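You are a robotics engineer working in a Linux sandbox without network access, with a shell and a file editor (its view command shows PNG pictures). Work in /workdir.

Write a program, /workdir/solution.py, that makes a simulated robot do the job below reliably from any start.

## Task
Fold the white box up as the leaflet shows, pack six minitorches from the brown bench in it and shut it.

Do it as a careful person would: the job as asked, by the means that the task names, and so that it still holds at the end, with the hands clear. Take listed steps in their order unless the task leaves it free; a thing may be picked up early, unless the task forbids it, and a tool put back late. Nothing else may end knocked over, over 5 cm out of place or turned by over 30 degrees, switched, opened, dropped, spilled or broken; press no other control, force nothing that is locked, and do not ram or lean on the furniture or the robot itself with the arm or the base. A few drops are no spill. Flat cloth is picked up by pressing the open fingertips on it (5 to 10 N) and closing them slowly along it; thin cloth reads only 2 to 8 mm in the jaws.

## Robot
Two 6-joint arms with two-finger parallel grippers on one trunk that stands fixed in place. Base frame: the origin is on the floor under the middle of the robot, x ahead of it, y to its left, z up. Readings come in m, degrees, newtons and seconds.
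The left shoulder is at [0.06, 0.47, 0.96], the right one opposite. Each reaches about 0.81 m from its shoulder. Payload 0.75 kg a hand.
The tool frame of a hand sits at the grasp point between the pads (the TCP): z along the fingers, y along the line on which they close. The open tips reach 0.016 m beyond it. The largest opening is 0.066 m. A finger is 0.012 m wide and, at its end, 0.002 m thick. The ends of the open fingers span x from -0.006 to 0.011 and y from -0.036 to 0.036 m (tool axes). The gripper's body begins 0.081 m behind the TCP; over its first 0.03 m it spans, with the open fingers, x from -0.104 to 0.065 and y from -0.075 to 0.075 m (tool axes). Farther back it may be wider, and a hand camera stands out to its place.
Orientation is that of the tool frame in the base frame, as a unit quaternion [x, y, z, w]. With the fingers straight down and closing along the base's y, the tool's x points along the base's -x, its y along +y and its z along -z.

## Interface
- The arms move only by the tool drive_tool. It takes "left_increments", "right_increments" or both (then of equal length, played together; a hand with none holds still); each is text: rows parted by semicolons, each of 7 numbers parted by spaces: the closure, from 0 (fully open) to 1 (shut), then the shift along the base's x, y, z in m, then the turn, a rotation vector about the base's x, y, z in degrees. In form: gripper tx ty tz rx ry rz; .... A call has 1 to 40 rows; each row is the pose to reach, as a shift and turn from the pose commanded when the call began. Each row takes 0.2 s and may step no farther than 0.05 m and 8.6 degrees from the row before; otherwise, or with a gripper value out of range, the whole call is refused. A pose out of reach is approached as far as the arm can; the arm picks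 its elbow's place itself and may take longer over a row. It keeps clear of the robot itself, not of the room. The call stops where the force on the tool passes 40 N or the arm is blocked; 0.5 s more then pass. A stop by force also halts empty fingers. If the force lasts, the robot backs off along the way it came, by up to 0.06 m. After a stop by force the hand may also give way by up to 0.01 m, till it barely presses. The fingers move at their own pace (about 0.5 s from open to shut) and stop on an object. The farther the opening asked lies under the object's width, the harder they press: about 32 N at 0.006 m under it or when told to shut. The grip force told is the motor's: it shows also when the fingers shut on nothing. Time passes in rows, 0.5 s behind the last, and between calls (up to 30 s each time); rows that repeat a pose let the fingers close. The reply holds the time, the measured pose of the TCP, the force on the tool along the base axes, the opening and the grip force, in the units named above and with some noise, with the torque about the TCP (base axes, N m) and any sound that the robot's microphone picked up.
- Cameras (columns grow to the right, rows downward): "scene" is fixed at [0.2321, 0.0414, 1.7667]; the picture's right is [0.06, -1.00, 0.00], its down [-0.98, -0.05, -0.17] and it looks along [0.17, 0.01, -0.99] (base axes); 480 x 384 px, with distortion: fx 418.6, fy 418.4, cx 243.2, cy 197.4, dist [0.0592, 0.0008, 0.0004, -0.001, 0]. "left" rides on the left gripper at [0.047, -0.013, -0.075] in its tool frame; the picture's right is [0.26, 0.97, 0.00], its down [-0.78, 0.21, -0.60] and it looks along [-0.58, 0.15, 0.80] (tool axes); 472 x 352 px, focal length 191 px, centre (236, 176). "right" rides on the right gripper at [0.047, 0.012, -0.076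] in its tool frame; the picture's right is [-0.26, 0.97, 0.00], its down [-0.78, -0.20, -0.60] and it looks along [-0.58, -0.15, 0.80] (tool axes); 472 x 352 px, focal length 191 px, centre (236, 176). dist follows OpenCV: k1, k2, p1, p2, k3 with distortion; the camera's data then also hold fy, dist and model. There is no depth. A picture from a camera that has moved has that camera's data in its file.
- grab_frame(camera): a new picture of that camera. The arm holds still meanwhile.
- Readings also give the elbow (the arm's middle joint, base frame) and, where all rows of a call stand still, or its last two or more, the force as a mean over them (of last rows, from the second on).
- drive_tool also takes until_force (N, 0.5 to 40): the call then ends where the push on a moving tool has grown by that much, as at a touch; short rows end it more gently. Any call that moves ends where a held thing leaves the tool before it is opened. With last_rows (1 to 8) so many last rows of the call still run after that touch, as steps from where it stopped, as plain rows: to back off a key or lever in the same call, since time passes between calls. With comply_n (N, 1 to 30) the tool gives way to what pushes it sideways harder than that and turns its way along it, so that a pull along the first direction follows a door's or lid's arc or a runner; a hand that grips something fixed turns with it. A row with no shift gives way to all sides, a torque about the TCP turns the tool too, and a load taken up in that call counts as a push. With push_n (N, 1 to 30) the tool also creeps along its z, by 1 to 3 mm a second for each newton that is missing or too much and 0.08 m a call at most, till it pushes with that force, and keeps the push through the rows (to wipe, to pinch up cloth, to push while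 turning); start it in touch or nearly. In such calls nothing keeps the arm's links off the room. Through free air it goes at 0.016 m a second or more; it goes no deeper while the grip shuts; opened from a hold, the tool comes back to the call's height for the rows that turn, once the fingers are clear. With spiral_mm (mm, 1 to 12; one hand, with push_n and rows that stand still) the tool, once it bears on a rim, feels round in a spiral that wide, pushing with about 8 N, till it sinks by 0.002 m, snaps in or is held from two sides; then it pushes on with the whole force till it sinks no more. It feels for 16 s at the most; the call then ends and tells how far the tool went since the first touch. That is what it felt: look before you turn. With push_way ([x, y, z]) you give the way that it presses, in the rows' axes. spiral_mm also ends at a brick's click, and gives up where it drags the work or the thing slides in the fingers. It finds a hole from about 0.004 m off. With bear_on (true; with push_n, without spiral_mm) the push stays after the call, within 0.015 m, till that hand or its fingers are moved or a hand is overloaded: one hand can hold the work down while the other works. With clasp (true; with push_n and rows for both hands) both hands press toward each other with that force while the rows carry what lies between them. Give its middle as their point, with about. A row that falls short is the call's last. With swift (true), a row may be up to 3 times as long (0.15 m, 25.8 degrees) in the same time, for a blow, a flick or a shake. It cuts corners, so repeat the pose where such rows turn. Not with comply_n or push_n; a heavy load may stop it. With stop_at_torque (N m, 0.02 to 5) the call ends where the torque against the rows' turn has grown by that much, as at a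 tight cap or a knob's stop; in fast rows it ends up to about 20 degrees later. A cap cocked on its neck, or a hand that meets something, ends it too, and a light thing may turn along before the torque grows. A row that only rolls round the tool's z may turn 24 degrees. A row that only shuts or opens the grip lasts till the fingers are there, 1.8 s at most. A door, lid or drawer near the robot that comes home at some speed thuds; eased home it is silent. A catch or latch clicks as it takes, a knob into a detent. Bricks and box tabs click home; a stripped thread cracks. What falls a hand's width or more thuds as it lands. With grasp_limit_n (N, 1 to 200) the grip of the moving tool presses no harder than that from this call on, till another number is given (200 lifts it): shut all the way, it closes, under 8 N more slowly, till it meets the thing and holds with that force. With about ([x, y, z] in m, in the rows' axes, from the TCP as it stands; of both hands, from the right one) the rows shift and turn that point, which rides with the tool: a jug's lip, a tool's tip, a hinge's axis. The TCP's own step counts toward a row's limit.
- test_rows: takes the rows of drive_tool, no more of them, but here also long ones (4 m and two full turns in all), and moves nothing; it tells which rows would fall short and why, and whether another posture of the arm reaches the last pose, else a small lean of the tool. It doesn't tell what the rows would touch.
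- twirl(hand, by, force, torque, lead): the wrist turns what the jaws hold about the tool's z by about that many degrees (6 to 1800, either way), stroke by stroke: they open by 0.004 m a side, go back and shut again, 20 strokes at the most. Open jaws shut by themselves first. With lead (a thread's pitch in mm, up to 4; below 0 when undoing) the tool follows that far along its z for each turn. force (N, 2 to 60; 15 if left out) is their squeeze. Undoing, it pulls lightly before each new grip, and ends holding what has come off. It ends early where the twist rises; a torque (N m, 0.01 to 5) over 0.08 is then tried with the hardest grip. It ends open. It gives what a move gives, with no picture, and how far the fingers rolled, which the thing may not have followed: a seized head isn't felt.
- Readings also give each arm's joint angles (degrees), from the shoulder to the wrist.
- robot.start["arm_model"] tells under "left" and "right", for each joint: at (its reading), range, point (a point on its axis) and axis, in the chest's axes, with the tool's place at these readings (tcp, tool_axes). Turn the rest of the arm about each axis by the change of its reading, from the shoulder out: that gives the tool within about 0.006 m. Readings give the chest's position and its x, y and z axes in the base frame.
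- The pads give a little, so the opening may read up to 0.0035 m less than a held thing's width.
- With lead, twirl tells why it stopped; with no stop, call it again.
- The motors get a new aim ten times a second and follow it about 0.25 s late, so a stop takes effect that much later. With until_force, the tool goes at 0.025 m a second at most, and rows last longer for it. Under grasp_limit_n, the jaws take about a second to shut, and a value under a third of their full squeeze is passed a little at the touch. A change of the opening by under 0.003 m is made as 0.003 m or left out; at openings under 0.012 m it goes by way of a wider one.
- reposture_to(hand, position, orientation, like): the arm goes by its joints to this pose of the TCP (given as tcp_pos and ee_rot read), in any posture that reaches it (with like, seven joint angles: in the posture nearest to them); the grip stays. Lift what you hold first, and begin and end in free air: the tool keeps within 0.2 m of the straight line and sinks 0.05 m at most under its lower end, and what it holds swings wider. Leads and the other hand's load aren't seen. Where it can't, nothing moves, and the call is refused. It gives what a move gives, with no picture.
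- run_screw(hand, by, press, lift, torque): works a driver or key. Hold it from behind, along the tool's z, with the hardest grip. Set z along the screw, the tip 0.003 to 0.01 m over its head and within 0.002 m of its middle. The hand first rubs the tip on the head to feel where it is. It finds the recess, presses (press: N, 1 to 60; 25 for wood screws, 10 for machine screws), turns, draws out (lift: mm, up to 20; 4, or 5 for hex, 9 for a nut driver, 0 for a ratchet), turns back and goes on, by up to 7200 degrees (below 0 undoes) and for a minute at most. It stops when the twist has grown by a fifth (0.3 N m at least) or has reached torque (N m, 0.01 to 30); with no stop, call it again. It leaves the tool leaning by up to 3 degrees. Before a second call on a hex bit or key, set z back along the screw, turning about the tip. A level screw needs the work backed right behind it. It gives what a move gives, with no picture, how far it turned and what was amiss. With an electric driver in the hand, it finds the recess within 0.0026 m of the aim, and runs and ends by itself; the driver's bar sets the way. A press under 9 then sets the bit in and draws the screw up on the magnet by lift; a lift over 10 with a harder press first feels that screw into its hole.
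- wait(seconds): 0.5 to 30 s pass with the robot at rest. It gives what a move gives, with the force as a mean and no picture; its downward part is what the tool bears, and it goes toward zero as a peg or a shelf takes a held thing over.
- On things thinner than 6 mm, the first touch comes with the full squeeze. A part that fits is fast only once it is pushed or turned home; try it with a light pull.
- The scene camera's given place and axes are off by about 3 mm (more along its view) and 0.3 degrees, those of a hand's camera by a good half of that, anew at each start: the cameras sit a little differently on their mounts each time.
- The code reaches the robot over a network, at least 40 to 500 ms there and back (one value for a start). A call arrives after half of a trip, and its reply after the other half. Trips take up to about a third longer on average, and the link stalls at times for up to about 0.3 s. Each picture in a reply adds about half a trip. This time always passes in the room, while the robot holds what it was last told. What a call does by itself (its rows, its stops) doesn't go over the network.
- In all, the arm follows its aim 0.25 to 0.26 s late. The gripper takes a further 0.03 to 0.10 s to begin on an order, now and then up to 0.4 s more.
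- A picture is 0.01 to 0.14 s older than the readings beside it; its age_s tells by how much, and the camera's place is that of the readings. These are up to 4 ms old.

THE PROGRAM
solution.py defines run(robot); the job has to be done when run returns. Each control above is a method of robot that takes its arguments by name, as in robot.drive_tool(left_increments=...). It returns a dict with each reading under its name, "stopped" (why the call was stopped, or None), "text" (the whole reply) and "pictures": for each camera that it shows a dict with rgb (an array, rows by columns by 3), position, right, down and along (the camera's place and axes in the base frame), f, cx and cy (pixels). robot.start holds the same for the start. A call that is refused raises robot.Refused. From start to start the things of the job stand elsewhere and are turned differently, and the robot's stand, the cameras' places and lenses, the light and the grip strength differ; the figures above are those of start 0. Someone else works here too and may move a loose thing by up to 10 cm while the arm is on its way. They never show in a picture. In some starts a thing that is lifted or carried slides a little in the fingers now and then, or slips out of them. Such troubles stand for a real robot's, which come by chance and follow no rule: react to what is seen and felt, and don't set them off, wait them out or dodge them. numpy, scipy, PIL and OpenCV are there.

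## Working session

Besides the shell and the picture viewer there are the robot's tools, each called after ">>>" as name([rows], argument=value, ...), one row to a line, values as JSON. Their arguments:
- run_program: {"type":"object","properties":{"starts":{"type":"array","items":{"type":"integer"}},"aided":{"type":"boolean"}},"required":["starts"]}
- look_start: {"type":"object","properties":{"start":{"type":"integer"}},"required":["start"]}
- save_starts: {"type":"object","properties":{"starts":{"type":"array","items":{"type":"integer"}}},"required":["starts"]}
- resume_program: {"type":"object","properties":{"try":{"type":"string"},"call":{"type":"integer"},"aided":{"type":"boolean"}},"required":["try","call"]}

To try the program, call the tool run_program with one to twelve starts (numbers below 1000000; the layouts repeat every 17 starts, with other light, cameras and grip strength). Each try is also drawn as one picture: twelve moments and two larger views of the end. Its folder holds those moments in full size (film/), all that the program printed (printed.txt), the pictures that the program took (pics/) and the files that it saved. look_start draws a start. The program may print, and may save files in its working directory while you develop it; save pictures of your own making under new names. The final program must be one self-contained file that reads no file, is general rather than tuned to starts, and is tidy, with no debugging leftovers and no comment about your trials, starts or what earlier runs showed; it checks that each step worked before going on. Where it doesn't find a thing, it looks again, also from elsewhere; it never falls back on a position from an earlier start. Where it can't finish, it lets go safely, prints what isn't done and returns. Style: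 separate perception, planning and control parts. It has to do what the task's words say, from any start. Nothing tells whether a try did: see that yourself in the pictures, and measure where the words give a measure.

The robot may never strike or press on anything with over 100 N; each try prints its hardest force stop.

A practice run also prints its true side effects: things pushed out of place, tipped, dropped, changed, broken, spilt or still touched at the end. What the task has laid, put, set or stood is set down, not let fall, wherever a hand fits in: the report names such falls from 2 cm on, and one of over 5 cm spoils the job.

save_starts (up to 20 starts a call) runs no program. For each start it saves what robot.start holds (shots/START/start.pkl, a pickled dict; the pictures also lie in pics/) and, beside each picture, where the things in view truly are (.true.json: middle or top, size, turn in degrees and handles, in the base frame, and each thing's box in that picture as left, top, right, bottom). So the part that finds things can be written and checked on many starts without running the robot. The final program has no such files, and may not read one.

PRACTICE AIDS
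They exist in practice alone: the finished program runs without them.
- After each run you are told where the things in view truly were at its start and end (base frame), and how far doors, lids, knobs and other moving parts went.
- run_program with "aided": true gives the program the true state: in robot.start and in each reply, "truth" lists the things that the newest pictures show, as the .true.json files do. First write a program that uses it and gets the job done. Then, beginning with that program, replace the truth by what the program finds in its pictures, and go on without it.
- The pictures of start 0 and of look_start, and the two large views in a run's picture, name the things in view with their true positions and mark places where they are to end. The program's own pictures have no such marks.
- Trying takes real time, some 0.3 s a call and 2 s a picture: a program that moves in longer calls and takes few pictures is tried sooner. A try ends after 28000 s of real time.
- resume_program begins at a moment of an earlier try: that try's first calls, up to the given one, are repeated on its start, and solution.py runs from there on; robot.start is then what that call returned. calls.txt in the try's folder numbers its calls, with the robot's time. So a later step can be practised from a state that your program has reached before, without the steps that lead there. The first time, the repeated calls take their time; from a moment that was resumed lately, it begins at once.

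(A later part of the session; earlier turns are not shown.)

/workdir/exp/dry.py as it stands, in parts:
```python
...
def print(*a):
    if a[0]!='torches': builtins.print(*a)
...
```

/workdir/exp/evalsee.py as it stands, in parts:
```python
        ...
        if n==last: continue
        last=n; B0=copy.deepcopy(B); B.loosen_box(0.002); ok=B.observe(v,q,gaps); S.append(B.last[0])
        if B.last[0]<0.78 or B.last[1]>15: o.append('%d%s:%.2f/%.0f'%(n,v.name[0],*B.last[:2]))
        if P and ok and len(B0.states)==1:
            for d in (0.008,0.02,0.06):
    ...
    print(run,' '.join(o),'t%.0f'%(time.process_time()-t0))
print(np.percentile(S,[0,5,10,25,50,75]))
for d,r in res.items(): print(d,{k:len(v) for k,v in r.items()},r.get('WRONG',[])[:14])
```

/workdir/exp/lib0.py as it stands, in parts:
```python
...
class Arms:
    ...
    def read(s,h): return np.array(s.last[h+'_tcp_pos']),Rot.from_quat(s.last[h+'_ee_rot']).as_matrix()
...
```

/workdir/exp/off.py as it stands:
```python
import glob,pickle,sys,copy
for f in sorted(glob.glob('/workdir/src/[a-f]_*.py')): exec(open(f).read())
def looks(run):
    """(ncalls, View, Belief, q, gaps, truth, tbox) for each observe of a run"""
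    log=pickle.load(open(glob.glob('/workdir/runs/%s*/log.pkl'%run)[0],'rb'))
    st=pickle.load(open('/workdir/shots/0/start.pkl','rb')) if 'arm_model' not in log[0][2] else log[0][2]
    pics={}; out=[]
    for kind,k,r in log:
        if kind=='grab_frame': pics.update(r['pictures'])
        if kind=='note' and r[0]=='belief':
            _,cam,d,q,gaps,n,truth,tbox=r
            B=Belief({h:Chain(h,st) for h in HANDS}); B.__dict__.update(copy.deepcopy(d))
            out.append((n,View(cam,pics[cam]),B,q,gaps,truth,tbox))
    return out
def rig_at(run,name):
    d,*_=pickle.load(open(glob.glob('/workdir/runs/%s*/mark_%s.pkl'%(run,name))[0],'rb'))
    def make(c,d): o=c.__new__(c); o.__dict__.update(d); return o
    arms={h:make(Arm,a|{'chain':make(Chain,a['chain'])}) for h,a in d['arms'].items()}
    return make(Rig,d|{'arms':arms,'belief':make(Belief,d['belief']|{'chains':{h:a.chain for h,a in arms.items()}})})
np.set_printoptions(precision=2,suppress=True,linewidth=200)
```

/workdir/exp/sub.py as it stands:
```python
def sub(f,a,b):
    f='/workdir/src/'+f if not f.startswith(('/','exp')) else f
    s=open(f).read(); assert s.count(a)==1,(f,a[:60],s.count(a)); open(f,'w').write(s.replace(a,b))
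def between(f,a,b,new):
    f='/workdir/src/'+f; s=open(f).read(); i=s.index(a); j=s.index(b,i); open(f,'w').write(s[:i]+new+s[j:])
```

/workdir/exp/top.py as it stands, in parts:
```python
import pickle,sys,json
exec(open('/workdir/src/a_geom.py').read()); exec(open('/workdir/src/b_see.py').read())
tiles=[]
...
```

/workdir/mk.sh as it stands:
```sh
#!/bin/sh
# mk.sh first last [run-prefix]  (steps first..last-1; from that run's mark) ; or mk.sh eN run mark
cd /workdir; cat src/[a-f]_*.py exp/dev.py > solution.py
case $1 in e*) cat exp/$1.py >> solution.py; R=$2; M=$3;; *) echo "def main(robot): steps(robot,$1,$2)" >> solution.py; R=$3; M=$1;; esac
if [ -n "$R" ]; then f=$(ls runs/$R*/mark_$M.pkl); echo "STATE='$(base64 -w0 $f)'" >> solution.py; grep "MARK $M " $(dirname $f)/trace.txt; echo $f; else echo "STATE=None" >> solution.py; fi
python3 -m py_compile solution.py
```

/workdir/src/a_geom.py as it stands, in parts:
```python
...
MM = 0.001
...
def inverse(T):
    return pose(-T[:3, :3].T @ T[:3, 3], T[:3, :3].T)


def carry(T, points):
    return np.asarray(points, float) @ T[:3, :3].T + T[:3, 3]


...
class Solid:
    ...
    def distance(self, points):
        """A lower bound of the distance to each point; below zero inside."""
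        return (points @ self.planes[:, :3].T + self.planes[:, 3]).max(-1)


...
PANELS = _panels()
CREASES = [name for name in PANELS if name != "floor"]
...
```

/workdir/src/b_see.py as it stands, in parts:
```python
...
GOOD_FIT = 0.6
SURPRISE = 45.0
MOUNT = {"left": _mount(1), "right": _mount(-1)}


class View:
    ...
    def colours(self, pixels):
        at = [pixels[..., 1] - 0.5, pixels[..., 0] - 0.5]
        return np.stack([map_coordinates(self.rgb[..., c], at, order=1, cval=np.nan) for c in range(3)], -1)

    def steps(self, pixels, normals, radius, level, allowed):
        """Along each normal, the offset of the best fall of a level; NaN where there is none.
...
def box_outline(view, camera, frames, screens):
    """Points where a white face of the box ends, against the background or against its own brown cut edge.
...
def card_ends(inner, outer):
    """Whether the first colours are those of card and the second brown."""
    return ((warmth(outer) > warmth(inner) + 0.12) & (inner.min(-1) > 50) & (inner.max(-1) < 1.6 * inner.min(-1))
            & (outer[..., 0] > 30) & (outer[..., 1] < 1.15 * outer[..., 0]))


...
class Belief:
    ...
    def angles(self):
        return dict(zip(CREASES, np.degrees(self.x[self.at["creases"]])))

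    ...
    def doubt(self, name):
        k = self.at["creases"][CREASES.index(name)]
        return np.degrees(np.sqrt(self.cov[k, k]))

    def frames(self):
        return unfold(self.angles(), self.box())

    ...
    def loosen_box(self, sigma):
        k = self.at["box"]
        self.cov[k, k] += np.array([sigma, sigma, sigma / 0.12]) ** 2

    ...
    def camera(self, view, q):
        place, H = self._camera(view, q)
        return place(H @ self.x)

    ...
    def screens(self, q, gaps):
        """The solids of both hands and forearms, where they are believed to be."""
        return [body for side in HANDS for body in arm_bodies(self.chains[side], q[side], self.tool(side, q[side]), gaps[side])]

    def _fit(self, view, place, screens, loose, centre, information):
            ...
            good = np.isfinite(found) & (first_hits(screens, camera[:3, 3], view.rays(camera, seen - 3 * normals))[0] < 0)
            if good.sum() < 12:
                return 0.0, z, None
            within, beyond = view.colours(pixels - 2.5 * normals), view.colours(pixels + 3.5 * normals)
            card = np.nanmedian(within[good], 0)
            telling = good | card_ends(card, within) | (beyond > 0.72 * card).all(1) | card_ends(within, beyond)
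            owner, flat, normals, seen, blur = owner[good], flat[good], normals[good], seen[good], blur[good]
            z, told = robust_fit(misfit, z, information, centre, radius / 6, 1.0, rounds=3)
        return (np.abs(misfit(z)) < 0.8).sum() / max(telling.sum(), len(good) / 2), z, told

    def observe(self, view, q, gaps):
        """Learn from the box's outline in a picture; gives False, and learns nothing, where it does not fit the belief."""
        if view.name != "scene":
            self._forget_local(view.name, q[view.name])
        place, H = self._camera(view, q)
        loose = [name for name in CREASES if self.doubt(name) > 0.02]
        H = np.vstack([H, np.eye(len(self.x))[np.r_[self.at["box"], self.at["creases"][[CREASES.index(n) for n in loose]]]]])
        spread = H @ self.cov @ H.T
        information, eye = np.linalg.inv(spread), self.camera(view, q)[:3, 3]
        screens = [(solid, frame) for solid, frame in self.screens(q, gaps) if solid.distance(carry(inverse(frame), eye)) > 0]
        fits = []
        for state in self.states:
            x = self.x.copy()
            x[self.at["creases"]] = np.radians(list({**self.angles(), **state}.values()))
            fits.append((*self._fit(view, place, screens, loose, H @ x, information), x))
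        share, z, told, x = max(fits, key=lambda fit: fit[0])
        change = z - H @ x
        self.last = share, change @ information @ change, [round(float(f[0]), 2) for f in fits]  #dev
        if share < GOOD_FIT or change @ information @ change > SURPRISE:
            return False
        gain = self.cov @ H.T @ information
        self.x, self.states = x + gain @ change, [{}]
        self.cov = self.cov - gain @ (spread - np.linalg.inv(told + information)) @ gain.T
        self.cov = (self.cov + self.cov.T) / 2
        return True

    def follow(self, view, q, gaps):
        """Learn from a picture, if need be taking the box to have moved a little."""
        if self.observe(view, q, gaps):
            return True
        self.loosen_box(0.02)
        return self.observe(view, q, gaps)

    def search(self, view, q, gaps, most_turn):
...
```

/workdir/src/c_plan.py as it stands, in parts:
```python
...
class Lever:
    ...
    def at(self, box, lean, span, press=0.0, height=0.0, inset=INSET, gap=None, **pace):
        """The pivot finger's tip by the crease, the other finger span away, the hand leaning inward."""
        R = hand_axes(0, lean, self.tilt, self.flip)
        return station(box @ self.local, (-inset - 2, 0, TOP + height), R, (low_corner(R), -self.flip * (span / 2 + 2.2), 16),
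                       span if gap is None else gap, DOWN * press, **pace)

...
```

View /workdir/v/a.png

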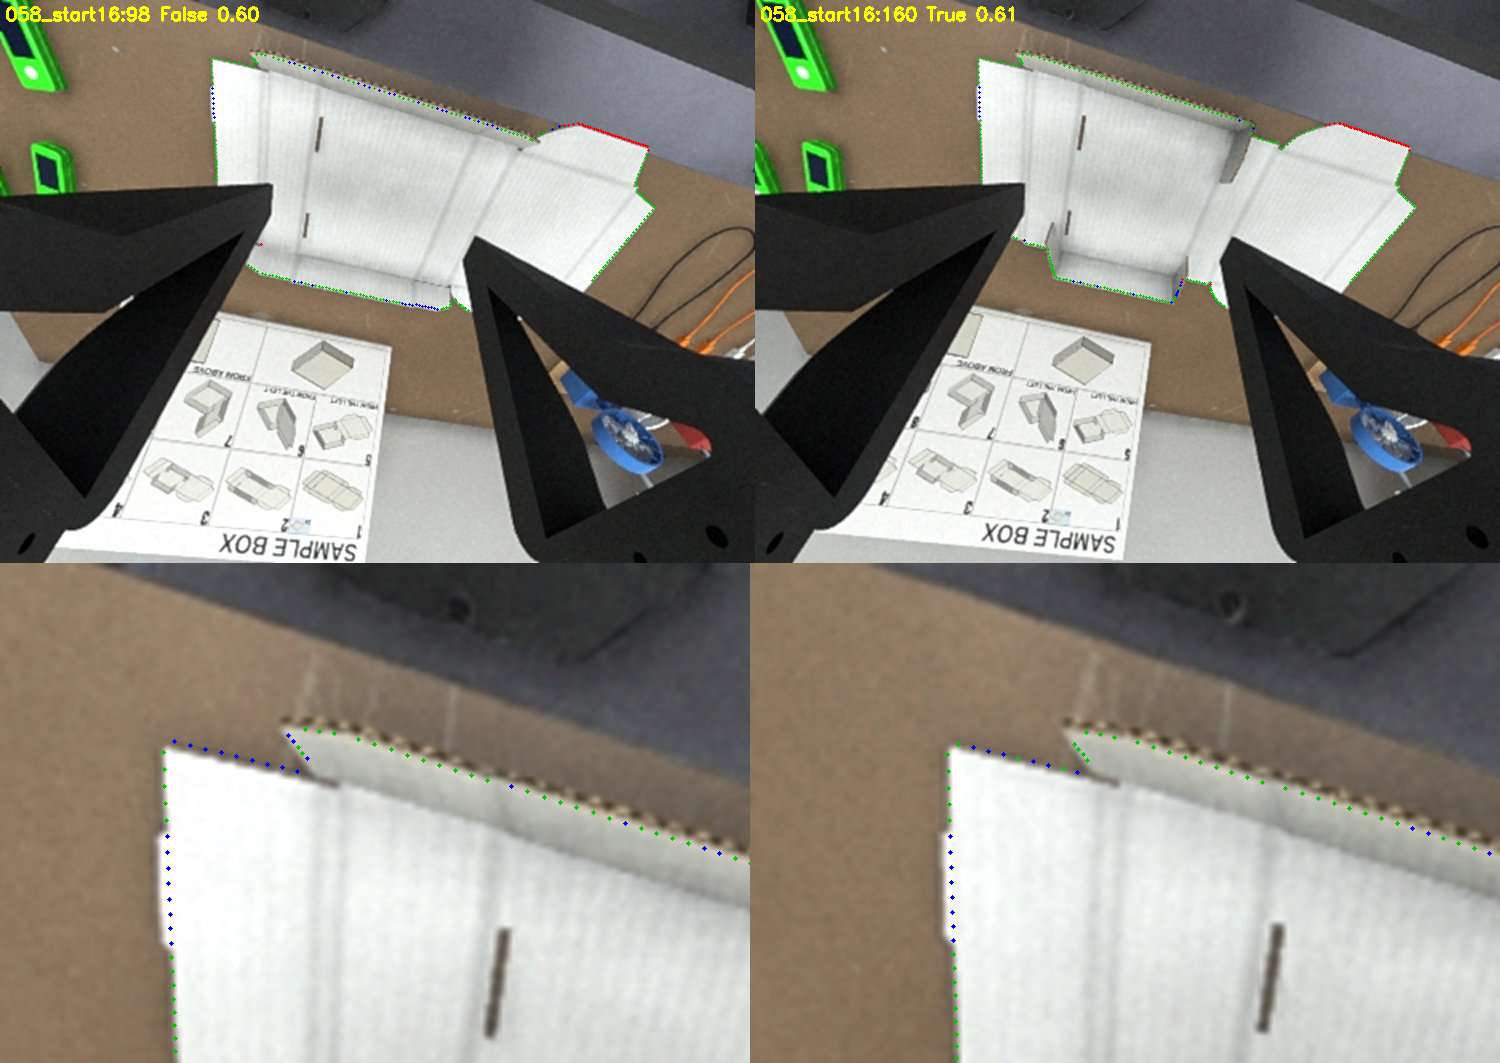

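```bash
cd /workdir && cat > /tmp/t.py <<'EOF'
exec(open('/workdir/exp/off.py').read())
for run,call in (('058_start16',160),('058_start16',98),('058_start16',8),('060_start3',336)):
    n,v,B,q,gaps,truth,tbox=[l for l in looks(run) if l[0]==call][0]
    GOOD_FIT=0.2; B.loosen_box(0.003); ok=B.observe(v,q,gaps); c=B.camera(v,q)
    scr=[b for b in B.screens(q,gaps) if b[0].distance(carry(inverse(b[1]),c[:3,3]))>0]
    ow,_,px,nm,bl=box_outline(v,c,B.frames(),scr); f=v.steps(px,nm,3,pallor,card_ends); f2=v.steps(px,nm,3,lambda c:c[...,2],card_ends)
    within, beyond = v.colours(px - 2.5 * nm), v.colours(px + 3.5 * nm); good=np.isfinite(f); card=np.nanmedian(within[good],0)
    print(run,call,B.last[:2],len(f),good.sum(),(np.abs(f/bl)<0.8).sum(),card,(card_ends(card,within)&~good).sum(),((beyond>0.72*card).all(1)&~good).sum(),(card_ends(within,beyond)&~good).sum())
    for k,nme in enumerate(PANELS):
        m=ow==k
        if m.sum()>3: print('   %-15s n%d good %d  mean %.2f sd %.2f | blue mean %.2f sd %.2f blur %.2f'%(nme,m.sum(),good[m].sum(),np.nanmean(f[m]),np.nanstd(f[m]),np.nanmean(f2[m]),np.nanstd(f2[m]),bl[m].mean()))
EOF
python3 /tmp/t.py 2>/dev/null
```

```text
058_start16 160 (np.float64(0.6059322033898306), np.float64(1.4003393619288844)) 284 237 147 [209.68 213.37 210.37] 0 0 0
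   front           n7 good 6  mean 0.93 sd 0.07 | blue mean 0.92 sd 0.09 blur 0.99
   inner           n39 good 39  mean 0.06 sd 0.85 | blue mean 0.02 sd 0.86 blur 1.04
   back            n14 good 14  mean 0.15 sd 0.34 | blue mean 0.12 sd 0.37 blur 1.01
   lid             n4 good 4  mean -0.18 sd 0.29 | blue mean -0.25 sd 0.29 blur 1.01
   flap            n35 good 35  mean 0.20 sd 0.07 | blue mean 0.17 sd 0.08 blur 1.00
   near side       n36 good 36  mean 0.83 sd 0.28 | blue mean 1.06 sd 0.26 blur 1.09
   near front ear  n16 good 16  mean 0.50 sd 0.26 | blue mean 0.60 sd 0.29 blur 1.10
   near wing       n61 good 17  mean -0.21 sd 0.34 | blue mean -0.28 sd 0.33 blur 1.04
   far side        n36 good 36  mean 1.08 sd 0.11 | blue mean 1.06 sd 0.12 blur 0.99
   far front ear   n11 good 11  mean 0.91 sd 0.13 | blue mean 0.94 sd 0.17 blur 1.01
   far back ear    n11 good 10  mean -0.05 sd 1.48 | blue mean -0.10 sd 1.93 blur 0.99
   far wing        n12 good 11  mean 0.18 sd 0.22 | blue mean 0.14 sd 0.22 blur 0.97
058_start16 98 (np.float64(0.5707762557077626), np.float64(5.92147689502662)) 262 218 125 [214.82 218.93 215.28] 0 0 0
   inner           n36 good 36  mean 0.05 sd 1.13 | blue mean -0.03 sd 1.14 blur 1.05
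   flap            n34 good 34  mean 0.14 sd 0.21 | blue mean 0.11 sd 0.21 blur 1.00
   near side       n36 good 36  mean 0.81 sd 0.21 | blue mean 0.99 sd 0.21 blur 1.10
   near front ear  n17 good 17  mean 0.46 sd 0.41 | blue mean 0.51 sd 0.41 blur 1.11
   near back ear   n10 good 10  mean 0.99 sd 0.27 | blue mean 1.12 sd 0.33 blur 1.08
   near wing       n57 good 13  mean -0.50 sd 0.24 | blue mean -0.56 sd 0.21 blur 1.04
   far side        n36 good 36  mean 0.98 sd 0.09 | blue mean 0.94 sd 0.10 blur 1.00
   far front ear   n13 good 13  mean 0.85 sd 0.18 | blue mean 0.83 sd 0.18 blur 1.00
   far back ear    n14 good 14  mean 0.81 sd 0.48 | blue mean 0.80 sd 0.47 blur 0.99
   far wing        n7 good 7  mean 0.17 sd 0.14 | blue mean 0.15 sd 0.12 blur 0.97
058_start16 8 (np.float64(0.97165991902834), np.float64(0.4786547430565345)) 363 250 244 [253.03 254.16 253.6 ] 0 1 0
   inner           n21 good 21  mean 0.40 sd 0.55 | blue mean 0.32 sd 0.55 blur 1.04
   lid             n4 good 1  mean 0.08 sd 0.00 | blue mean 0.07 sd 0.00 blur 1.04
   flap            n52 good 34  mean -0.01 sd 0.08 | blue mean -0.05 sd 0.10 blur 1.03
   near side       n72 good 62  mean 0.01 sd 0.10 | blue mean -0.08 sd 0.10 blur 1.08
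   near front ear  n31 good 31  mean -0.11 sd 0.28 | blue mean -0.19 sd 0.24 blur 1.07
   near back ear   n31 good 4  mean 0.29 sd 0.04 | blue mean 0.23 sd 0.03 blur 1.08
   near wing       n60 good 5  mean 0.20 sd 0.25 | blue mean 0.18 sd 0.28 blur 1.07
   far side        n36 good 36  mean -0.03 sd 0.09 | blue mean -0.12 sd 0.09 blur 0.97
   far front ear   n8 good 8  mean -0.03 sd 0.09 | blue mean -0.11 sd 0.09 blur 0.97
   far back ear    n24 good 24  mean 0.08 sd 0.14 | blue mean 0.04 sd 0.12 blur 0.98
   far wing        n24 good 24  mean -0.03 sd 0.16 | blue mean -0.08 sd 0.15 blur 0.98
060_start3 336 (np.float64(0.7407407407407407), np.float64(5.049317907009161)) 175 129 121 [142.79 135.46 118.97] 0 2 1
   front           n32 good 32  mean 0.16 sd 0.20 | blue mean 0.09 sd 0.20 blur 1.10
   back            n30 good 10  mean -0.05 sd 0.17 | blue mean -0.12 sd 0.25 blur 1.06
   lid             n5 good 2  mean -0.09 sd 0.01 | blue mean -0.19 sd 0.03 blur 1.12
   flap            n26 good 24  mean 0.36 sd 0.29 | blue mean 0.85 sd 0.38 blur 1.18
   near side       n25 good 4  mean 0.57 sd 1.55 | blue mean 2.26 sd 0.76 blur 1.15
   far side        n19 good 19  mean 0.07 sd 0.17 | blue mean 0.18 sd 0.24 blur 1.02
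   far wing        n35 good 35  mean 0.05 sd 0.22 | blue mean 0.03 sd 0.28 blur 1.03
```

```bash
cd /workdir && python3 - <<'EOF'
exec(open('exp/sub.py').read())
sub('b_see.py','''        loose = [name for name in CREASES if self.doubt(name) > 0.02]
        H = np.vstack([H, np.eye(len(self.x))[np.r_[self.at["box"], self.at["creases"][[CREASES.index(n) for n in loose]]]]])
''','''        loose = [name for name in CREASES if self.doubt(name) > 0.02]
        k = self.at["creases"][[CREASES.index(name) for name in loose]]
        self.cov[k, k] += CREEP ** 2
        H = np.vstack([H, np.eye(len(self.x))[np.r_[self.at["box"], k]]])
''')
sub('b_see.py','SURPRISE = 45.0\n','SURPRISE = 45.0\nCREEP = np.radians(1.2)\n')
sub('exp/evalsee.py','B.loosen_box(0.002); ','B.loosen_box(0.002); k=[B.at["creases"][i] for i,nm in enumerate(CREASES) if B.doubt(nm)>0.02]; B.cov[k,k]+=0.05**2; ')
sub('exp/evalsee.py','''        if P and ok''','''        if ok:
            E.append([*(B.x[:2]-tbox['centre'][:2])*1000])
            for nm,a in B.angles().items():
                if 0.1<B.doubt(nm)<2 and nm in truth: A.setdefault(nm,[]).append(a-truth[nm])
        if P and ok''')
sub('exp/evalsee.py','S=[];','S=[]; E=[]; A={};')
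sub('exp/evalsee.py','print(np.percentile(S,[0,5,10,25,50,75]))',"print(np.percentile(S,[0,5,10,25,50,75]),'box',np.mean(E,0),np.std(E,0),{k:'%.1f±%.1f'%(np.median(v),np.std(v)) for k,v in A.items()})")
EOF
python3 exp/evalsee.py 058_start16 058_start0 058_start3 > /tmp/n1.txt & python3 exp/evalsee.py 060_start3 058_start9 059; wait; cat /tmp/n1.txt
```

```text
060_start3 262l:0.75/4 307l:0.75/2 328r:0.69/5 336l:0.77/2 355l:0.76/2 394r:0.72/1 395r:0.54/1 405r:0.70/1 406r:0.65/1 t13
058_start9 191l:0.29/2 192l:0.31/1 203l:0.38/4 204l:0.35/1 215l:0.40/7 216l:0.34/1 227l:0.43/4 228l:0.42/1 t17
059  t5
[0.29 0.39 0.69 0.82 0.93 0.97] box [-2.1  -0.11] [1.29 0.91] {'back': '-0.7±0.5', 'near wing': '2.0±0.5', 'far wing': '-0.2±0.5', 'flap': '1.4±0.4', 'lid': '0.5±0.6', 'far back ear': '0.9±0.5', 'near back ear': '-0.9±1.1', 'far side': '-0.2±0.6', 'near side': '0.1±0.6', 'far front ear': '-1.2±0.8', 'front': '-0.8±0.0'}
058_start16 100r:0.63/2 t14
058_start0  t12
058_start3 195l:0.58/1 196l:0.31/1 207l:0.33/2 208l:0.59/0 219l:0.32/9 220l:0.49/0 231l:0.26/1 232l:0.26/1 t19
[0.26 0.58 0.86 0.93 0.95 0.97] box [ 0.28 -0.83] [1.37 1.38] {'near side': '0.1±0.5', 'far side': '-0.1±0.8', 'far back ear': '1.2±0.2', 'far front ear': '-0.5±0.7', 'front': '-1.1±0.0', 'back': '0.6±0.5', 'lid': '-0.1±0.2'}
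```

```bash
cd /workdir && python3 - <<'EOF'
exec(open('exp/sub.py').read())
sub('b_see.py','len(good) / 2), z, told','len(good) / 3), z, told')
sub('b_see.py','''        self.loosen_box(0.02)
        return self.observe(view, q, gaps)
''','''        self.loosen_box(0.02)
        return self.observe(view, q, gaps) and self.cov[self.at["box"][:2], self.at["box"][:2]].max() < (8 * MM) ** 2
''')
EOF
python3 exp/evalsee.py -p 058_start16 058_start0 058_start3 > /tmp/n1.txt & python3 exp/evalsee.py -p 060_start3 058_start9 059; wait; cat /tmp/n1.txt; ./mk.sh 0 99
```

```text
060_start3 262l:0.75/4 307l:0.75/2 328r:0.69/5 336l:0.77/2 355l:0.76/2 394r:0.72/1 395r:0.54/1 405r:0.70/1 406r:0.65/1 t79
058_start9 191l:0.29/2 192l:0.31/1 203l:0.38/4 204l:0.35/1 215l:0.40/7 216l:0.34/1 227l:0.43/4 228l:0.42/1 t80
059  t32
[0.29 0.39 0.69 0.82 0.93 0.97] box [-2.1  -0.11] [1.29 0.91] {'back': '-0.7±0.5', 'near wing': '2.0±0.5', 'far wing': '-0.2±0.5', 'flap': '1.4±0.4', 'lid': '0.5±0.6', 'far back ear': '0.9±0.5', 'near back ear': '-0.9±1.1', 'far side': '-0.2±0.6', 'near side': '0.1±0.6', 'far front ear': '-1.2±0.8', 'front': '-0.8±0.0'}
0.008 {'good': 82, 'rej': 1} []
0.02 {'good': 75, 'rej': 8} []
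0.06 {'rej': 54, 'good': 29} []
058_start16 100r:0.63/2 t67
058_start0  t65
058_start3 195l:0.68/1 196l:0.31/1 207l:0.33/2 208l:0.68/0 219l:0.32/9 220l:0.54/0 231l:0.26/1 232l:0.26/1 t88
[0.26 0.64 0.86 0.93 0.95 0.97] box [ 0.29 -0.84] [1.36 1.37] {'near side': '0.1±0.5', 'far side': '-0.1±0.8', 'far back ear': '1.2±0.2', 'far front ear': '-0.5±0.7', 'front': '-1.1±0.0', 'back': '0.4±0.8', 'lid': '-0.1±0.2'}
0.008 {'good': 97, 'WRONG': 1} ['t3:178r e8 s0.85']
0.02 {'good': 89, 'rej': 9} []
0.06 {'rej': 57, 'good': 41} []
```

>>> run_program(starts=[1,2,5,12,13,15], aided=true)

```text
start 1: the program ran to its end; ended at 1017 s after 385 calls; force stops 0; side effects: none; picture: runs/061_start1/film.png
truly, at the start (base frame, m): white box middle [0.425, 0.078, 0.741], turned -12.0 degrees; minitorch middle [0.328, -0.228, 0.749], turned 5.0 degrees; white box inside top [0.426, 0.08, 0.743], turned -12.0 degrees; minitorch middle [0.326, -0.166, 0.749], turned 0.0 degrees; minitorch middle [0.461, -0.165, 0.749], turned -4.0 degrees; minitorch middle [0.57, -0.227, 0.749], turned 2.0 degrees; minitorch middle [0.554, -0.138, 0.749], turned 1.0 degrees; minitorch middle [0.464, -0.225, 0.749], turned 1.0 degrees; white box inner wall middle [0.39, -0.083, 0.741], turned to -0.0 degrees (shut 90.0, open 0.0); white box wall top middle [0.396, -0.057, 0.741], turned to -0.0 degrees (shut 90.0, open 0.0); white box left front ear middle [0.279, -0.005, 0.741], turned to -0.0 degrees (shut 90.0, open 0.0); white box left side middle [0.303, 0.105, 0.741], turned to 0.0 degrees (shut 90.0, open 0.0); white box right front ear middle [0.524, -0.059, 0.741], turned to -0.0 degrees (shut 90.0, open 0.0); white box front wall middle [0.402, -0.03, 0.741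], turned to -0.0 degrees (shut 90.0, open 0.0); white box left back ear middle [0.326, 0.213, 0.741], turned to 0.0 degrees (shut 90.0, open 0.0); white box back wall middle [0.449, 0.186, 0.741], turned to -0.0 degrees (shut 90.0, open 0.0)
truly, at the end (base frame, m): white box middle [0.343, 0.116, 0.741], turned 0.0 degrees; white box inside top [0.343, 0.118, 0.743], turned 0.0 degrees; white box back wall middle [0.343, 0.203, 0.766], turned to 90.0 degrees (shut 90.0, open 0.0)
truly, parts that move: white box inner wall turns from 90 (shut) to 0 (open) degrees: -0 at the start, -0 to 109.4 on the way, 92.7 at the end; white box wall top turns from 90 (shut) to 0 (open) degrees: -0 at the start, -0.2 to 96.5 on the way, 86.5 at the end; white box left front ear turns from 90 (shut) to 0 (open) degrees: -0 at the start, -0.4 to 139 on the way, 89.6 at the end; white box left side turns from 90 (shut) to 0 (open) degrees: 0 at the start, 0 to 117.5 on the way, 89.5 at the end; white box right front ear turns from 90 (shut) to 0 (open) degrees: -0 at the start, -0.1 to 140.3 on the way, 89.6 at the end; white box front wall turns from 90 (shut) to 0 (open) degrees: -0 at the start, -1.2 to 91.6 on the way, 89.4 at the end; white box left back ear turns from 90 (shut) to 0 (open) degrees: 0 at the start, 0 to 159.4 on the way, 92.5 at the end; white box back wall turns from 90 (shut) to 0 (open) degrees: -0 at the start, -0.4 to 90.5 on the way, 90 at the end
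The end

start 2: the program ran to its end; ended at 719 s after 220 calls; force stops 0; side effects: none; picture: runs/061_start2/film.png
truly, at the start (base frame, m): white box middle [0.447, 0.198, 0.741], turned -2.0 degrees; minitorch middle [0.416, -0.129, 0.749], turned -12.0 degrees; white box inside top [0.447, 0.2, 0.743], turned -2.0 degrees; minitorch middle [0.45, -0.045, 0.749], turned -4.0 degrees; minitorch middle [0.311, -0.116, 0.749], turned -16.0 degrees; minitorch middle [0.36, -0.059, 0.749], turned -1.0 degrees; minitorch middle [0.548, -0.069, 0.749], turned 5.0 degrees; minitorch middle [0.606, -0.141, 0.749], turned -22.0 degrees; white box left front ear middle [0.317, 0.091, 0.741], turned to -0.0 degrees (shut 90.0, open 0.0); white box left side middle [0.322, 0.203, 0.741], turned to 0.0 degrees (shut 90.0, open 0.0); white box front wall middle [0.443, 0.087, 0.741], turned to -0.0 degrees (shut 90.0, open 0.0); white box wall top middle [0.442, 0.06, 0.741], turned to -0.0 degrees (shut 90.0, open 0.0); white box inner wall middle [0.441, 0.033, 0.741], turned to -0.0 degrees (shut 90.0, open 0.0); white box left back ear middle [0.326, 0.313, 0.741], turned to 0.0 degrees (shut 90.0, open 0.0); white box back wall middle [0.452, 0.309, 0.741], turned to -0.0 degrees (shut 90.0, open 0.0); white box right front ear middle [0.568, 0.081, 0.741], turned to -0.0 degrees (shut 90.0, open 0.0)
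truly, at the end (base frame, m): white box middle [0.319, 0.12, 0.742], turned -1.0 degrees; minitorch middle [0.416, -0.129, 0.749], turned -12.0 degrees; white box inside top [0.319, 0.121, 0.743], turned -1.0 degrees; minitorch middle [0.45, -0.045, 0.749], turned -4.0 degrees; minitorch middle [0.311, -0.116, 0.749], turned -16.0 degrees; minitorch middle [0.36, -0.059, 0.749], turned -1.0 degrees; minitorch middle [0.548, -0.069, 0.749], turned 5.0 degrees; minitorch middle [0.606, -0.141, 0.749], turned -22.0 degrees; white box left back ear middle [0.235, 0.205, 0.774], turned to 90.9 degrees (shut 90.0, open 0.0); white box right back ear middle [0.407, 0.2, 0.774], turned to 92.7 degrees (shut 90.0, open 0.0); white box left side middle [0.208, 0.122, 0.764], turned to 66.0 degrees (shut 90.0, open 0.0); white box back wall middle [0.322, 0.23, 0.742], turned to -0.0 degrees (shut 90.0, open 0.0); white box inner wall middle [0.317, 0.015, 0.797], turned to 38.8 degrees (shut 90.0, open 0.0); white box right side middle [0.43, 0.117, 0.764], turned to 66.5 degrees (shut 90.0, open 0.0); white box left front ear middle [0.232, 0.035, 0.775], turned to 83.0 degrees (shut 90.0, open 0.0); white box lid middle [0.324, 0.336, 0.741], turned to 0.0 degrees (shut 90.0, open 0.0)
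truly, parts that move: white box left front ear turns from 90 (shut) to 0 (open) degrees: -0 at the start, -0.3 to 145.3 on the way, 83 at the end; white box left side turns from 90 (shut) to 0 (open) degrees: 0 at the start, 0 to 116.1 on the way, 66 at the end; white box front wall turns from 90 (shut) to 0 (open) degrees: -0 at the start, -0.3 to 91.5 on the way, 41.7 at the end; white box wall top turns from 90 (shut) to 0 (open) degrees: -0 at the start, -0.2 to 97.9 on the way, 54.7 at the end; white box inner wall turns from 90 (shut) to 0 (open) degrees: -0 at the start, -0 to 75.5 on the way, 38.8 at the end; white box left back ear turns from 90 (shut) to 0 (open) degrees: 0 at the start, 0 to 159.5 on the way, 90.9 at the end; white box back wall turns from 90 (shut) to 0 (open) degrees: -0 at the start, -0.2 to 6.6 on the way, -0 at the end; white box right front ear turns from 90 (shut) to 0 (open) degrees: -0 at the start, -0.3 to 139.9 on the way, 77.8 at the end
A mishap (fold up the front wall and roll it): the right hand does not hold the rolled wall.
A mishap (fold up the front wall and roll it): the inner wall is jammed on an ear.
A mishap (fold up the front wall and roll it): the inner wall is jammed on an ear.
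A mishap (fold up the front wall and roll it): the inner wall is jammed on an ear.
TROUBLE it did not work in 4 tries

start 5: the program ran to its end; ended at 717 s after 224 calls; force stops 1, the hardest at 40 N; side effects: none; picture: runs/061_start5/film.png
truly, at the start (base frame, m): white box middle [0.492, 0.245, 0.741], turned -20.0 degrees; minitorch middle [0.541, 0.003, 0.749], turned 2.0 degrees; white box inside top [0.493, 0.246, 0.743], turned -20.0 degrees; minitorch middle [0.641, -0.084, 0.749], turned 27.0 degrees; minitorch middle [0.382, -0.16, 0.749], turned 14.0 degrees; minitorch middle [0.535, -0.083, 0.749], turned 31.0 degrees; minitorch middle [0.493, -0.17, 0.749], turned -2.0 degrees; minitorch middle [0.373, -0.078, 0.749], turned -11.0 degrees; white box left front ear middle [0.336, 0.182, 0.741], turned to -0.0 degrees (shut 90.0, open 0.0); white box inner wall middle [0.436, 0.09, 0.741], turned to -0.0 degrees (shut 90.0, open 0.0); white box wall top middle [0.445, 0.115, 0.741], turned to -0.0 degrees (shut 90.0, open 0.0); white box front wall middle [0.454, 0.141, 0.741], turned to -0.0 degrees (shut 90.0, open 0.0); white box left side middle [0.374, 0.288, 0.741], turned to 0.0 degrees (shut 90.0, open 0.0)
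truly, at the end (base frame, m): white box middle [0.331, 0.118, 0.741], turned 1.0 degrees; minitorch middle [0.541, 0.003, 0.749], turned 2.0 degrees; white box inside top [0.331, 0.119, 0.743], turned 1.0 degrees; minitorch middle [0.641, -0.084, 0.749], turned 27.0 degrees; minitorch middle [0.382, -0.16, 0.749], turned 14.0 degrees; minitorch middle [0.535, -0.083, 0.749], turned 31.0 degrees; minitorch middle [0.493, -0.17, 0.749], turned -2.0 degrees; minitorch middle [0.373, -0.078, 0.749], turned -11.0 degrees; white box left back ear middle [0.244, 0.199, 0.774], turned to 91.5 degrees (shut 90.0, open 0.0); white box right back ear middle [0.413, 0.201, 0.772], turned to 92.1 degrees (shut 90.0, open 0.0); white box left side middle [0.22, 0.116, 0.764], turned to 66.4 degrees (shut 90.0, open 0.0); white box back wall middle [0.33, 0.229, 0.741], turned to -0.0 degrees (shut 90.0, open 0.0); white box inner wall middle [0.333, 0.021, 0.798], turned to 40.3 degrees (shut 90.0, open 0.0); white box left front ear middle [0.248, 0.032, 0.775], turned to 87.4 degrees (shut 90.0, open 0.0); white box right side middle [0.44, 0.119, 0.765], turned to 73.0 degrees (shut 90.0, open 0.0); white box lid middle [0.328, 0.334, 0.741], turned to -0.0 degrees (shut 90.0, open 0.0)
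truly, parts that move: white box left front ear turns from 90 (shut) to 0 (open) degrees: -0 at the start, -0 to 150.9 on the way, 87.4 at the end; white box inner wall turns from 90 (shut) to 0 (open) degrees: -0 at the start, -0 to 82.3 on the way, 40.3 at the end; white box wall top turns from 90 (shut) to 0 (open) degrees: -0 at the start, -0.2 to 97.3 on the way, 55.3 at the end; white box front wall turns from 90 (shut) to 0 (open) degrees: -0 at the start, -1.1 to 91.5 on the way, 49.1 at the end; white box left side turns from 90 (shut) to 0 (open) degrees: 0 at the start, 0 to 116.7 on the way, 66.4 at the end; white box left back ear turns from 90 (shut) to 0 (open) degrees: 0 at the start, 0 to 160.7 on the way, 91.5 at the end; white box left lid wing turns from 90 (shut) to 0 (open) degrees: 0 at the start, 0 to 0.1 on the way, 0.1 at the end; white box lid turns from 90 (shut) to 0 (open) degrees: 0 at the start, 0 to 0.1 on the way, -0 at the end
A mishap (fold up the front wall and roll it): the right hand does not hold the rolled wall.
A mishap (fold up the front wall and roll it): a move was cut short (stopped in row 6 (right hand): the force on the tool passed its limit at 40 N (the readings are from after the stop); the commanded pose is now the measured one).
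A mishap (fold up the front wall and roll it): the inner wall is jammed on an ear.
A mishap (fold up the front wall and roll it): the inner wall is jammed on an ear.
TROUBLE it did not work in 4 tries

start 12: the program ran to its end; ended at 1031 s after 405 calls; force stops 0; side effects: none; picture: runs/061_start12/film.png
truly, at the start (base frame, m): white box middle [0.415, 0.083, 0.741], turned -16.0 degrees; minitorch middle [0.431, -0.276, 0.749], turned -9.0 degrees; white box inside top [0.415, 0.084, 0.743], turned -16.0 degrees; minitorch middle [0.624, -0.267, 0.749], turned -19.0 degrees; minitorch middle [0.582, -0.098, 0.749], turned -10.0 degrees; minitorch middle [0.359, -0.198, 0.749], turned 4.0 degrees; minitorch middle [0.334, -0.263, 0.749], turned -19.0 degrees; minitorch middle [0.461, -0.193, 0.749], turned 4.0 degrees; white box front wall middle [0.384, -0.024, 0.741], turned to -0.0 degrees (shut 90.0, open 0.0); white box wall top middle [0.376, -0.05, 0.741], turned to -0.0 degrees (shut 90.0, open 0.0); white box left front ear middle [0.263, 0.01, 0.741], turned to -0.0 degrees (shut 90.0, open 0.0); white box inner wall middle [0.368, -0.076, 0.741], turned to -0.0 degrees (shut 90.0, open 0.0); white box left side middle [0.294, 0.118, 0.741], turned to 0.0 degrees (shut 90.0, open 0.0); white box right front ear middle [0.504, -0.061, 0.741], turned to -0.0 degrees (shut 90.0, open 0.0); white box right side middle [0.536, 0.047, 0.741], turned to 0.0 degrees (shut 90.0, open 0.0); white box back wall middle [0.446, 0.189, 0.741], turned to -0.0 degrees (shut 90.0, open 0.0)
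truly, at the end (base frame, m): white box inside top [0.348, 0.117, 0.743], turned -2.0 degrees; black plug middle [0.492, 0.63, 0.746], turned -90.0 degrees; white box back wall middle [0.352, 0.202, 0.766], turned to 89.5 degrees (shut 90.0, open 0.0)
truly, parts that move: white box front wall turns from 90 (shut) to 0 (open) degrees: -0 at the start, -0.8 to 91.5 on the way, 89.4 at the end; white box wall top turns from 90 (shut) to 0 (open) degrees: -0 at the start, -0.2 to 96.5 on the way, 85.9 at the end; white box left front ear turns from 90 (shut) to 0 (open) degrees: -0 at the start, -0.4 to 139.2 on the way, 89.6 at the end; white box inner wall turns from 90 (shut) to 0 (open) degrees: -0 at the start, -0 to 108.3 on the way, 93.2 at the end; white box left side turns from 90 (shut) to 0 (open) degrees: 0 at the start, 0 to 116.6 on the way, 89.5 at the end; white box right front ear turns from 90 (shut) to 0 (open) degrees: -0 at the start, -0.3 to 139.9 on the way, 89.6 at the end; white box right side turns from 90 (shut) to 0 (open) degrees: 0 at the start, 0 to 117.8 on the way, 89.5 at the end; white box back wall turns from 90 (shut) to 0 (open) degrees: -0 at the start, -0.2 to 90.5 on the way, 89.5 at the end
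A mishap (fold in the far back ear): the box is not where it was.
! not seen
The end

start 13: the program ran to its end; ended at 1215 s after 447 calls; force stops 3, the hardest at 47 N; side effects: none; picture: runs/061_start13/film.png
truly, at the start (base frame, m): white box middle [0.459, 0.209, 0.741], turned -22.0 degrees; minitorch middle [0.317, -0.107, 0.749], turned -26.0 degrees; white box inside top [0.46, 0.21, 0.743], turned -22.0 degrees; minitorch middle [0.354, -0.184, 0.749], turned 15.0 degrees; minitorch middle [0.544, -0.228, 0.749], turned -25.0 degrees; minitorch middle [0.448, -0.165, 0.749], turned 18.0 degrees; minitorch middle [0.49, -0.068, 0.749], turned -1.0 degrees; minitorch middle [0.545, -0.153, 0.749], turned 12.0 degrees; white box left front ear middle [0.301, 0.152, 0.741], turned to -0.0 degrees (shut 90.0, open 0.0); white box inner wall middle [0.397, 0.056, 0.741], turned to -0.0 degrees (shut 90.0, open 0.0); white box wall top middle [0.407, 0.081, 0.741], turned to -0.0 degrees (shut 90.0, open 0.0); white box front wall middle [0.417, 0.106, 0.741], turned to -0.0 degrees (shut 90.0, open 0.0); white box left side middle [0.343, 0.256, 0.741], turned to 0.0 degrees (shut 90.0, open 0.0); white box right front ear middle [0.533, 0.057, 0.741], turned to -0.0 degrees (shut 90.0, open 0.0); white box left back ear middle [0.385, 0.358, 0.741], turned to 0.0 degrees (shut 90.0, open 0.0); white box right side middle [0.576, 0.161, 0.741], turned to 0.0 degrees (shut 90.0, open 0.0)
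truly, at the end (base frame, m): white box middle [0.343, 0.105, 0.741], turned 0.0 degrees; white box inside top [0.343, 0.107, 0.743], turned 0.0 degrees; minitorch middle [0.305, 0.148, 0.752], turned -180.0 degrees; minitorch middle [0.383, 0.108, 0.752], turned 1.0 degrees; minitorch middle [0.297, 0.106, 0.752], turned -1.0 degrees; minitorch middle [0.381, 0.065, 0.752], turned 0.0 degrees; minitorch middle [0.299, 0.065, 0.752], turned -1.0 degrees; white box lid flap middle [0.343, 0.175, 0.944], turned to 68.8 degrees (shut 90.0, open 0.0); white box left lid wing middle [0.246, 0.19, 0.86], turned to 87.8 degrees (shut 90.0, open 0.0); white box lid middle [0.344, 0.208, 0.86], turned to 47.7 degrees (shut 90.0, open 0.0); white box left back ear middle [0.269, 0.188, 0.766], turned to 91.9 degrees (shut 90.0, open 0.0); white box back wall middle [0.344, 0.207, 0.76], turned to 51.7 degrees (shut 90.0, open 0.0); white box left side middle [0.241, 0.106, 0.766], turned to 89.1 degrees (shut 90.0, open 0.0); white box wall top middle [0.342, 0.021, 0.79], turned to 89.4 degrees (shut 90.0, open 0.0); white box inner wall middle [0.342, 0.025, 0.766], turned to 89.7 degrees (shut 90.0, open 0.0); white box right side middle [0.445, 0.104, 0.766], turned to 89.2 degrees (shut 90.0, open 0.0)
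truly, parts that move: white box left front ear turns from 90 (shut) to 0 (open) degrees: -0 at the start, -0.2 to 139.9 on the way, 89.6 at the end; white box inner wall turns from 90 (shut) to 0 (open) degrees: -0 at the start, -0 to 101.4 on the way, 89.7 at the end; white box wall top turns from 90 (shut) to 0 (open) degrees: -0 at the start, -0.2 to 96.8 on the way, 89.4 at the end; white box front wall turns from 90 (shut) to 0 (open) degrees: -0 at the start, -0.4 to 91.5 on the way, 89.4 at the end; white box left side turns from 90 (shut) to 0 (open) degrees: 0 at the start, 0 to 119 on the way, 89.1 at the end; white box right front ear turns from 90 (shut) to 0 (open) degrees: -0 at the start, -0 to 140.1 on the way, 89.6 at the end; white box left back ear turns from 90 (shut) to 0 (open) degrees: 0 at the start, -0.1 to 160.6 on the way, 91.9 at the end; white box right side turns from 90 (shut) to 0 (open) degrees: 0 at the start, 0 to 123.8 on the way, 89.2 at the end
Not yet done: shut the box.
A mishap (shut the box): a move was cut short (stopped in row 29 (left hand): the force on the tool passed its limit at 42 N (the readings are from after the stop); the commanded pose is now the measured one).
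A mishap (shut the box): a move was cut short (stopped in row 29 (left hand): the force on the tool passed its limit at 47 N (the readings are from after the stop); the commanded pose is now the measured one).
A mishap (shut the box): a move was cut short (stopped in row 29 (left hand): the force on the tool passed its limit at 42 N (the readings are from after the stop); the commanded pose is now the measured one).
TROUBLE it did not work in 4 tries

start 15: the program ran to its end; ended at 793 s after 239 calls; force stops 0; side effects: none; picture: runs/061_start15/film.png
truly, at the start (base frame, m): white box middle [0.456, 0.08, 0.741], turned 13.0 degrees; minitorch middle [0.449, -0.163, 0.749], turned 0.0 degrees; white box inside top [0.456, 0.082, 0.743], turned 13.0 degrees; minitorch middle [0.599, -0.152, 0.749], turned 18.0 degrees; minitorch middle [0.454, -0.239, 0.749], turned 19.0 degrees; minitorch middle [0.318, -0.129, 0.749], turned -11.0 degrees; minitorch middle [0.348, -0.237, 0.749], turned 20.0 degrees; minitorch middle [0.593, -0.246, 0.749], turned -14.0 degrees; white box left side middle [0.333, 0.053, 0.741], turned to 0.0 degrees (shut 90.0, open 0.0); white box inner wall middle [0.492, -0.081, 0.741], turned to -0.0 degrees (shut 90.0, open 0.0); white box left front ear middle [0.358, -0.057, 0.741], turned to -0.0 degrees (shut 90.0, open 0.0); white box left back ear middle [0.309, 0.16, 0.741], turned to 0.0 degrees (shut 90.0, open 0.0); white box wall top middle [0.486, -0.055, 0.741], turned to -0.0 degrees (shut 90.0, open 0.0); white box front wall middle [0.48, -0.028, 0.741], turned to -0.0 degrees (shut 90.0, open 0.0); white box back wall middle [0.432, 0.188, 0.741], turned to -0.0 degrees (shut 90.0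, open 0.0); white box left lid wing middle [0.295, 0.269, 0.741], turned to 0.0 degrees (shut 90.0, open 0.0)
truly, at the end (base frame, m): white box middle [0.319, 0.117, 0.742], turned -1.0 degrees; minitorch middle [0.449, -0.163, 0.749], turned 0.0 degrees; white box inside top [0.319, 0.118, 0.743], turned -1.0 degrees; minitorch middle [0.599, -0.152, 0.749], turned 18.0 degrees; minitorch middle [0.454, -0.239, 0.749], turned 19.0 degrees; minitorch middle [0.318, -0.129, 0.749], turned -11.0 degrees; minitorch middle [0.348, -0.237, 0.749], turned 20.0 degrees; white box left back ear middle [0.234, 0.201, 0.774], turned to 91.0 degrees (shut 90.0, open 0.0); white box right back ear middle [0.406, 0.197, 0.774], turned to 92.0 degrees (shut 90.0, open 0.0); white box left side middle [0.208, 0.119, 0.764], turned to 66.8 degrees (shut 90.0, open 0.0); white box back wall middle [0.321, 0.227, 0.742], turned to -0.0 degrees (shut 90.0, open 0.0); white box inner wall middle [0.317, 0.017, 0.799], turned to 37.3 degrees (shut 90.0, open 0.0); white box left front ear middle [0.234, 0.033, 0.775], turned to 86.0 degrees (shut 90.0, open 0.0); white box right side middle [0.43, 0.115, 0.764], turned to 67.5 degrees (shut 90.0, open 0.0); white box lid middle [0.323, 0.333, 0.741], turned to 0.0 degrees (shut 90.0, open 0.0); white box left lid wing middle [0.207, 0.338, 0.742], turned to 0.3 degrees (shut 90.0, open 0.0)
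truly, parts that move: white box left side turns from 90 (shut) to 0 (open) degrees: 0 at the start, 0 to 117.1 on the way, 66.8 at the end; white box inner wall turns from 90 (shut) to 0 (open) degrees: -0 at the start, -0 to 72.7 on the way, 37.3 at the end; white box left front ear turns from 90 (shut) to 0 (open) degrees: -0 at the start, -0.4 to 149.5 on the way, 86 at the end; white box left back ear turns from 90 (shut) to 0 (open) degrees: 0 at the start, 0 to 159.5 on the way, 91 at the end; white box wall top turns from 90 (shut) to 0 (open) degrees: -0 at the start, -0.2 to 97.8 on the way, 54.7 at the end; white box front wall turns from 90 (shut) to 0 (open) degrees: -0 at the start, -0.4 to 91.4 on the way, 47.3 at the end; white box back wall turns from 90 (shut) to 0 (open) degrees: -0 at the start, -0.3 to 8.3 on the way, -0 at the end; white box left lid wing turns from 90 (shut) to 0 (open) degrees: 0 at the start, 0 to 0.3 on the way, 0.3 at the end
A mishap (fold up the front wall and roll it): the right hand does not hold the rolled wall.
A mishap (fold up the front wall and roll it): the inner wall is jammed on an ear.
A mishap (fold up the front wall and roll it): the inner wall is jammed on an ear.
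A mishap (fold up the front wall and roll it): the inner wall is jammed on an ear.
TROUBLE it did not work in 4 tries
```

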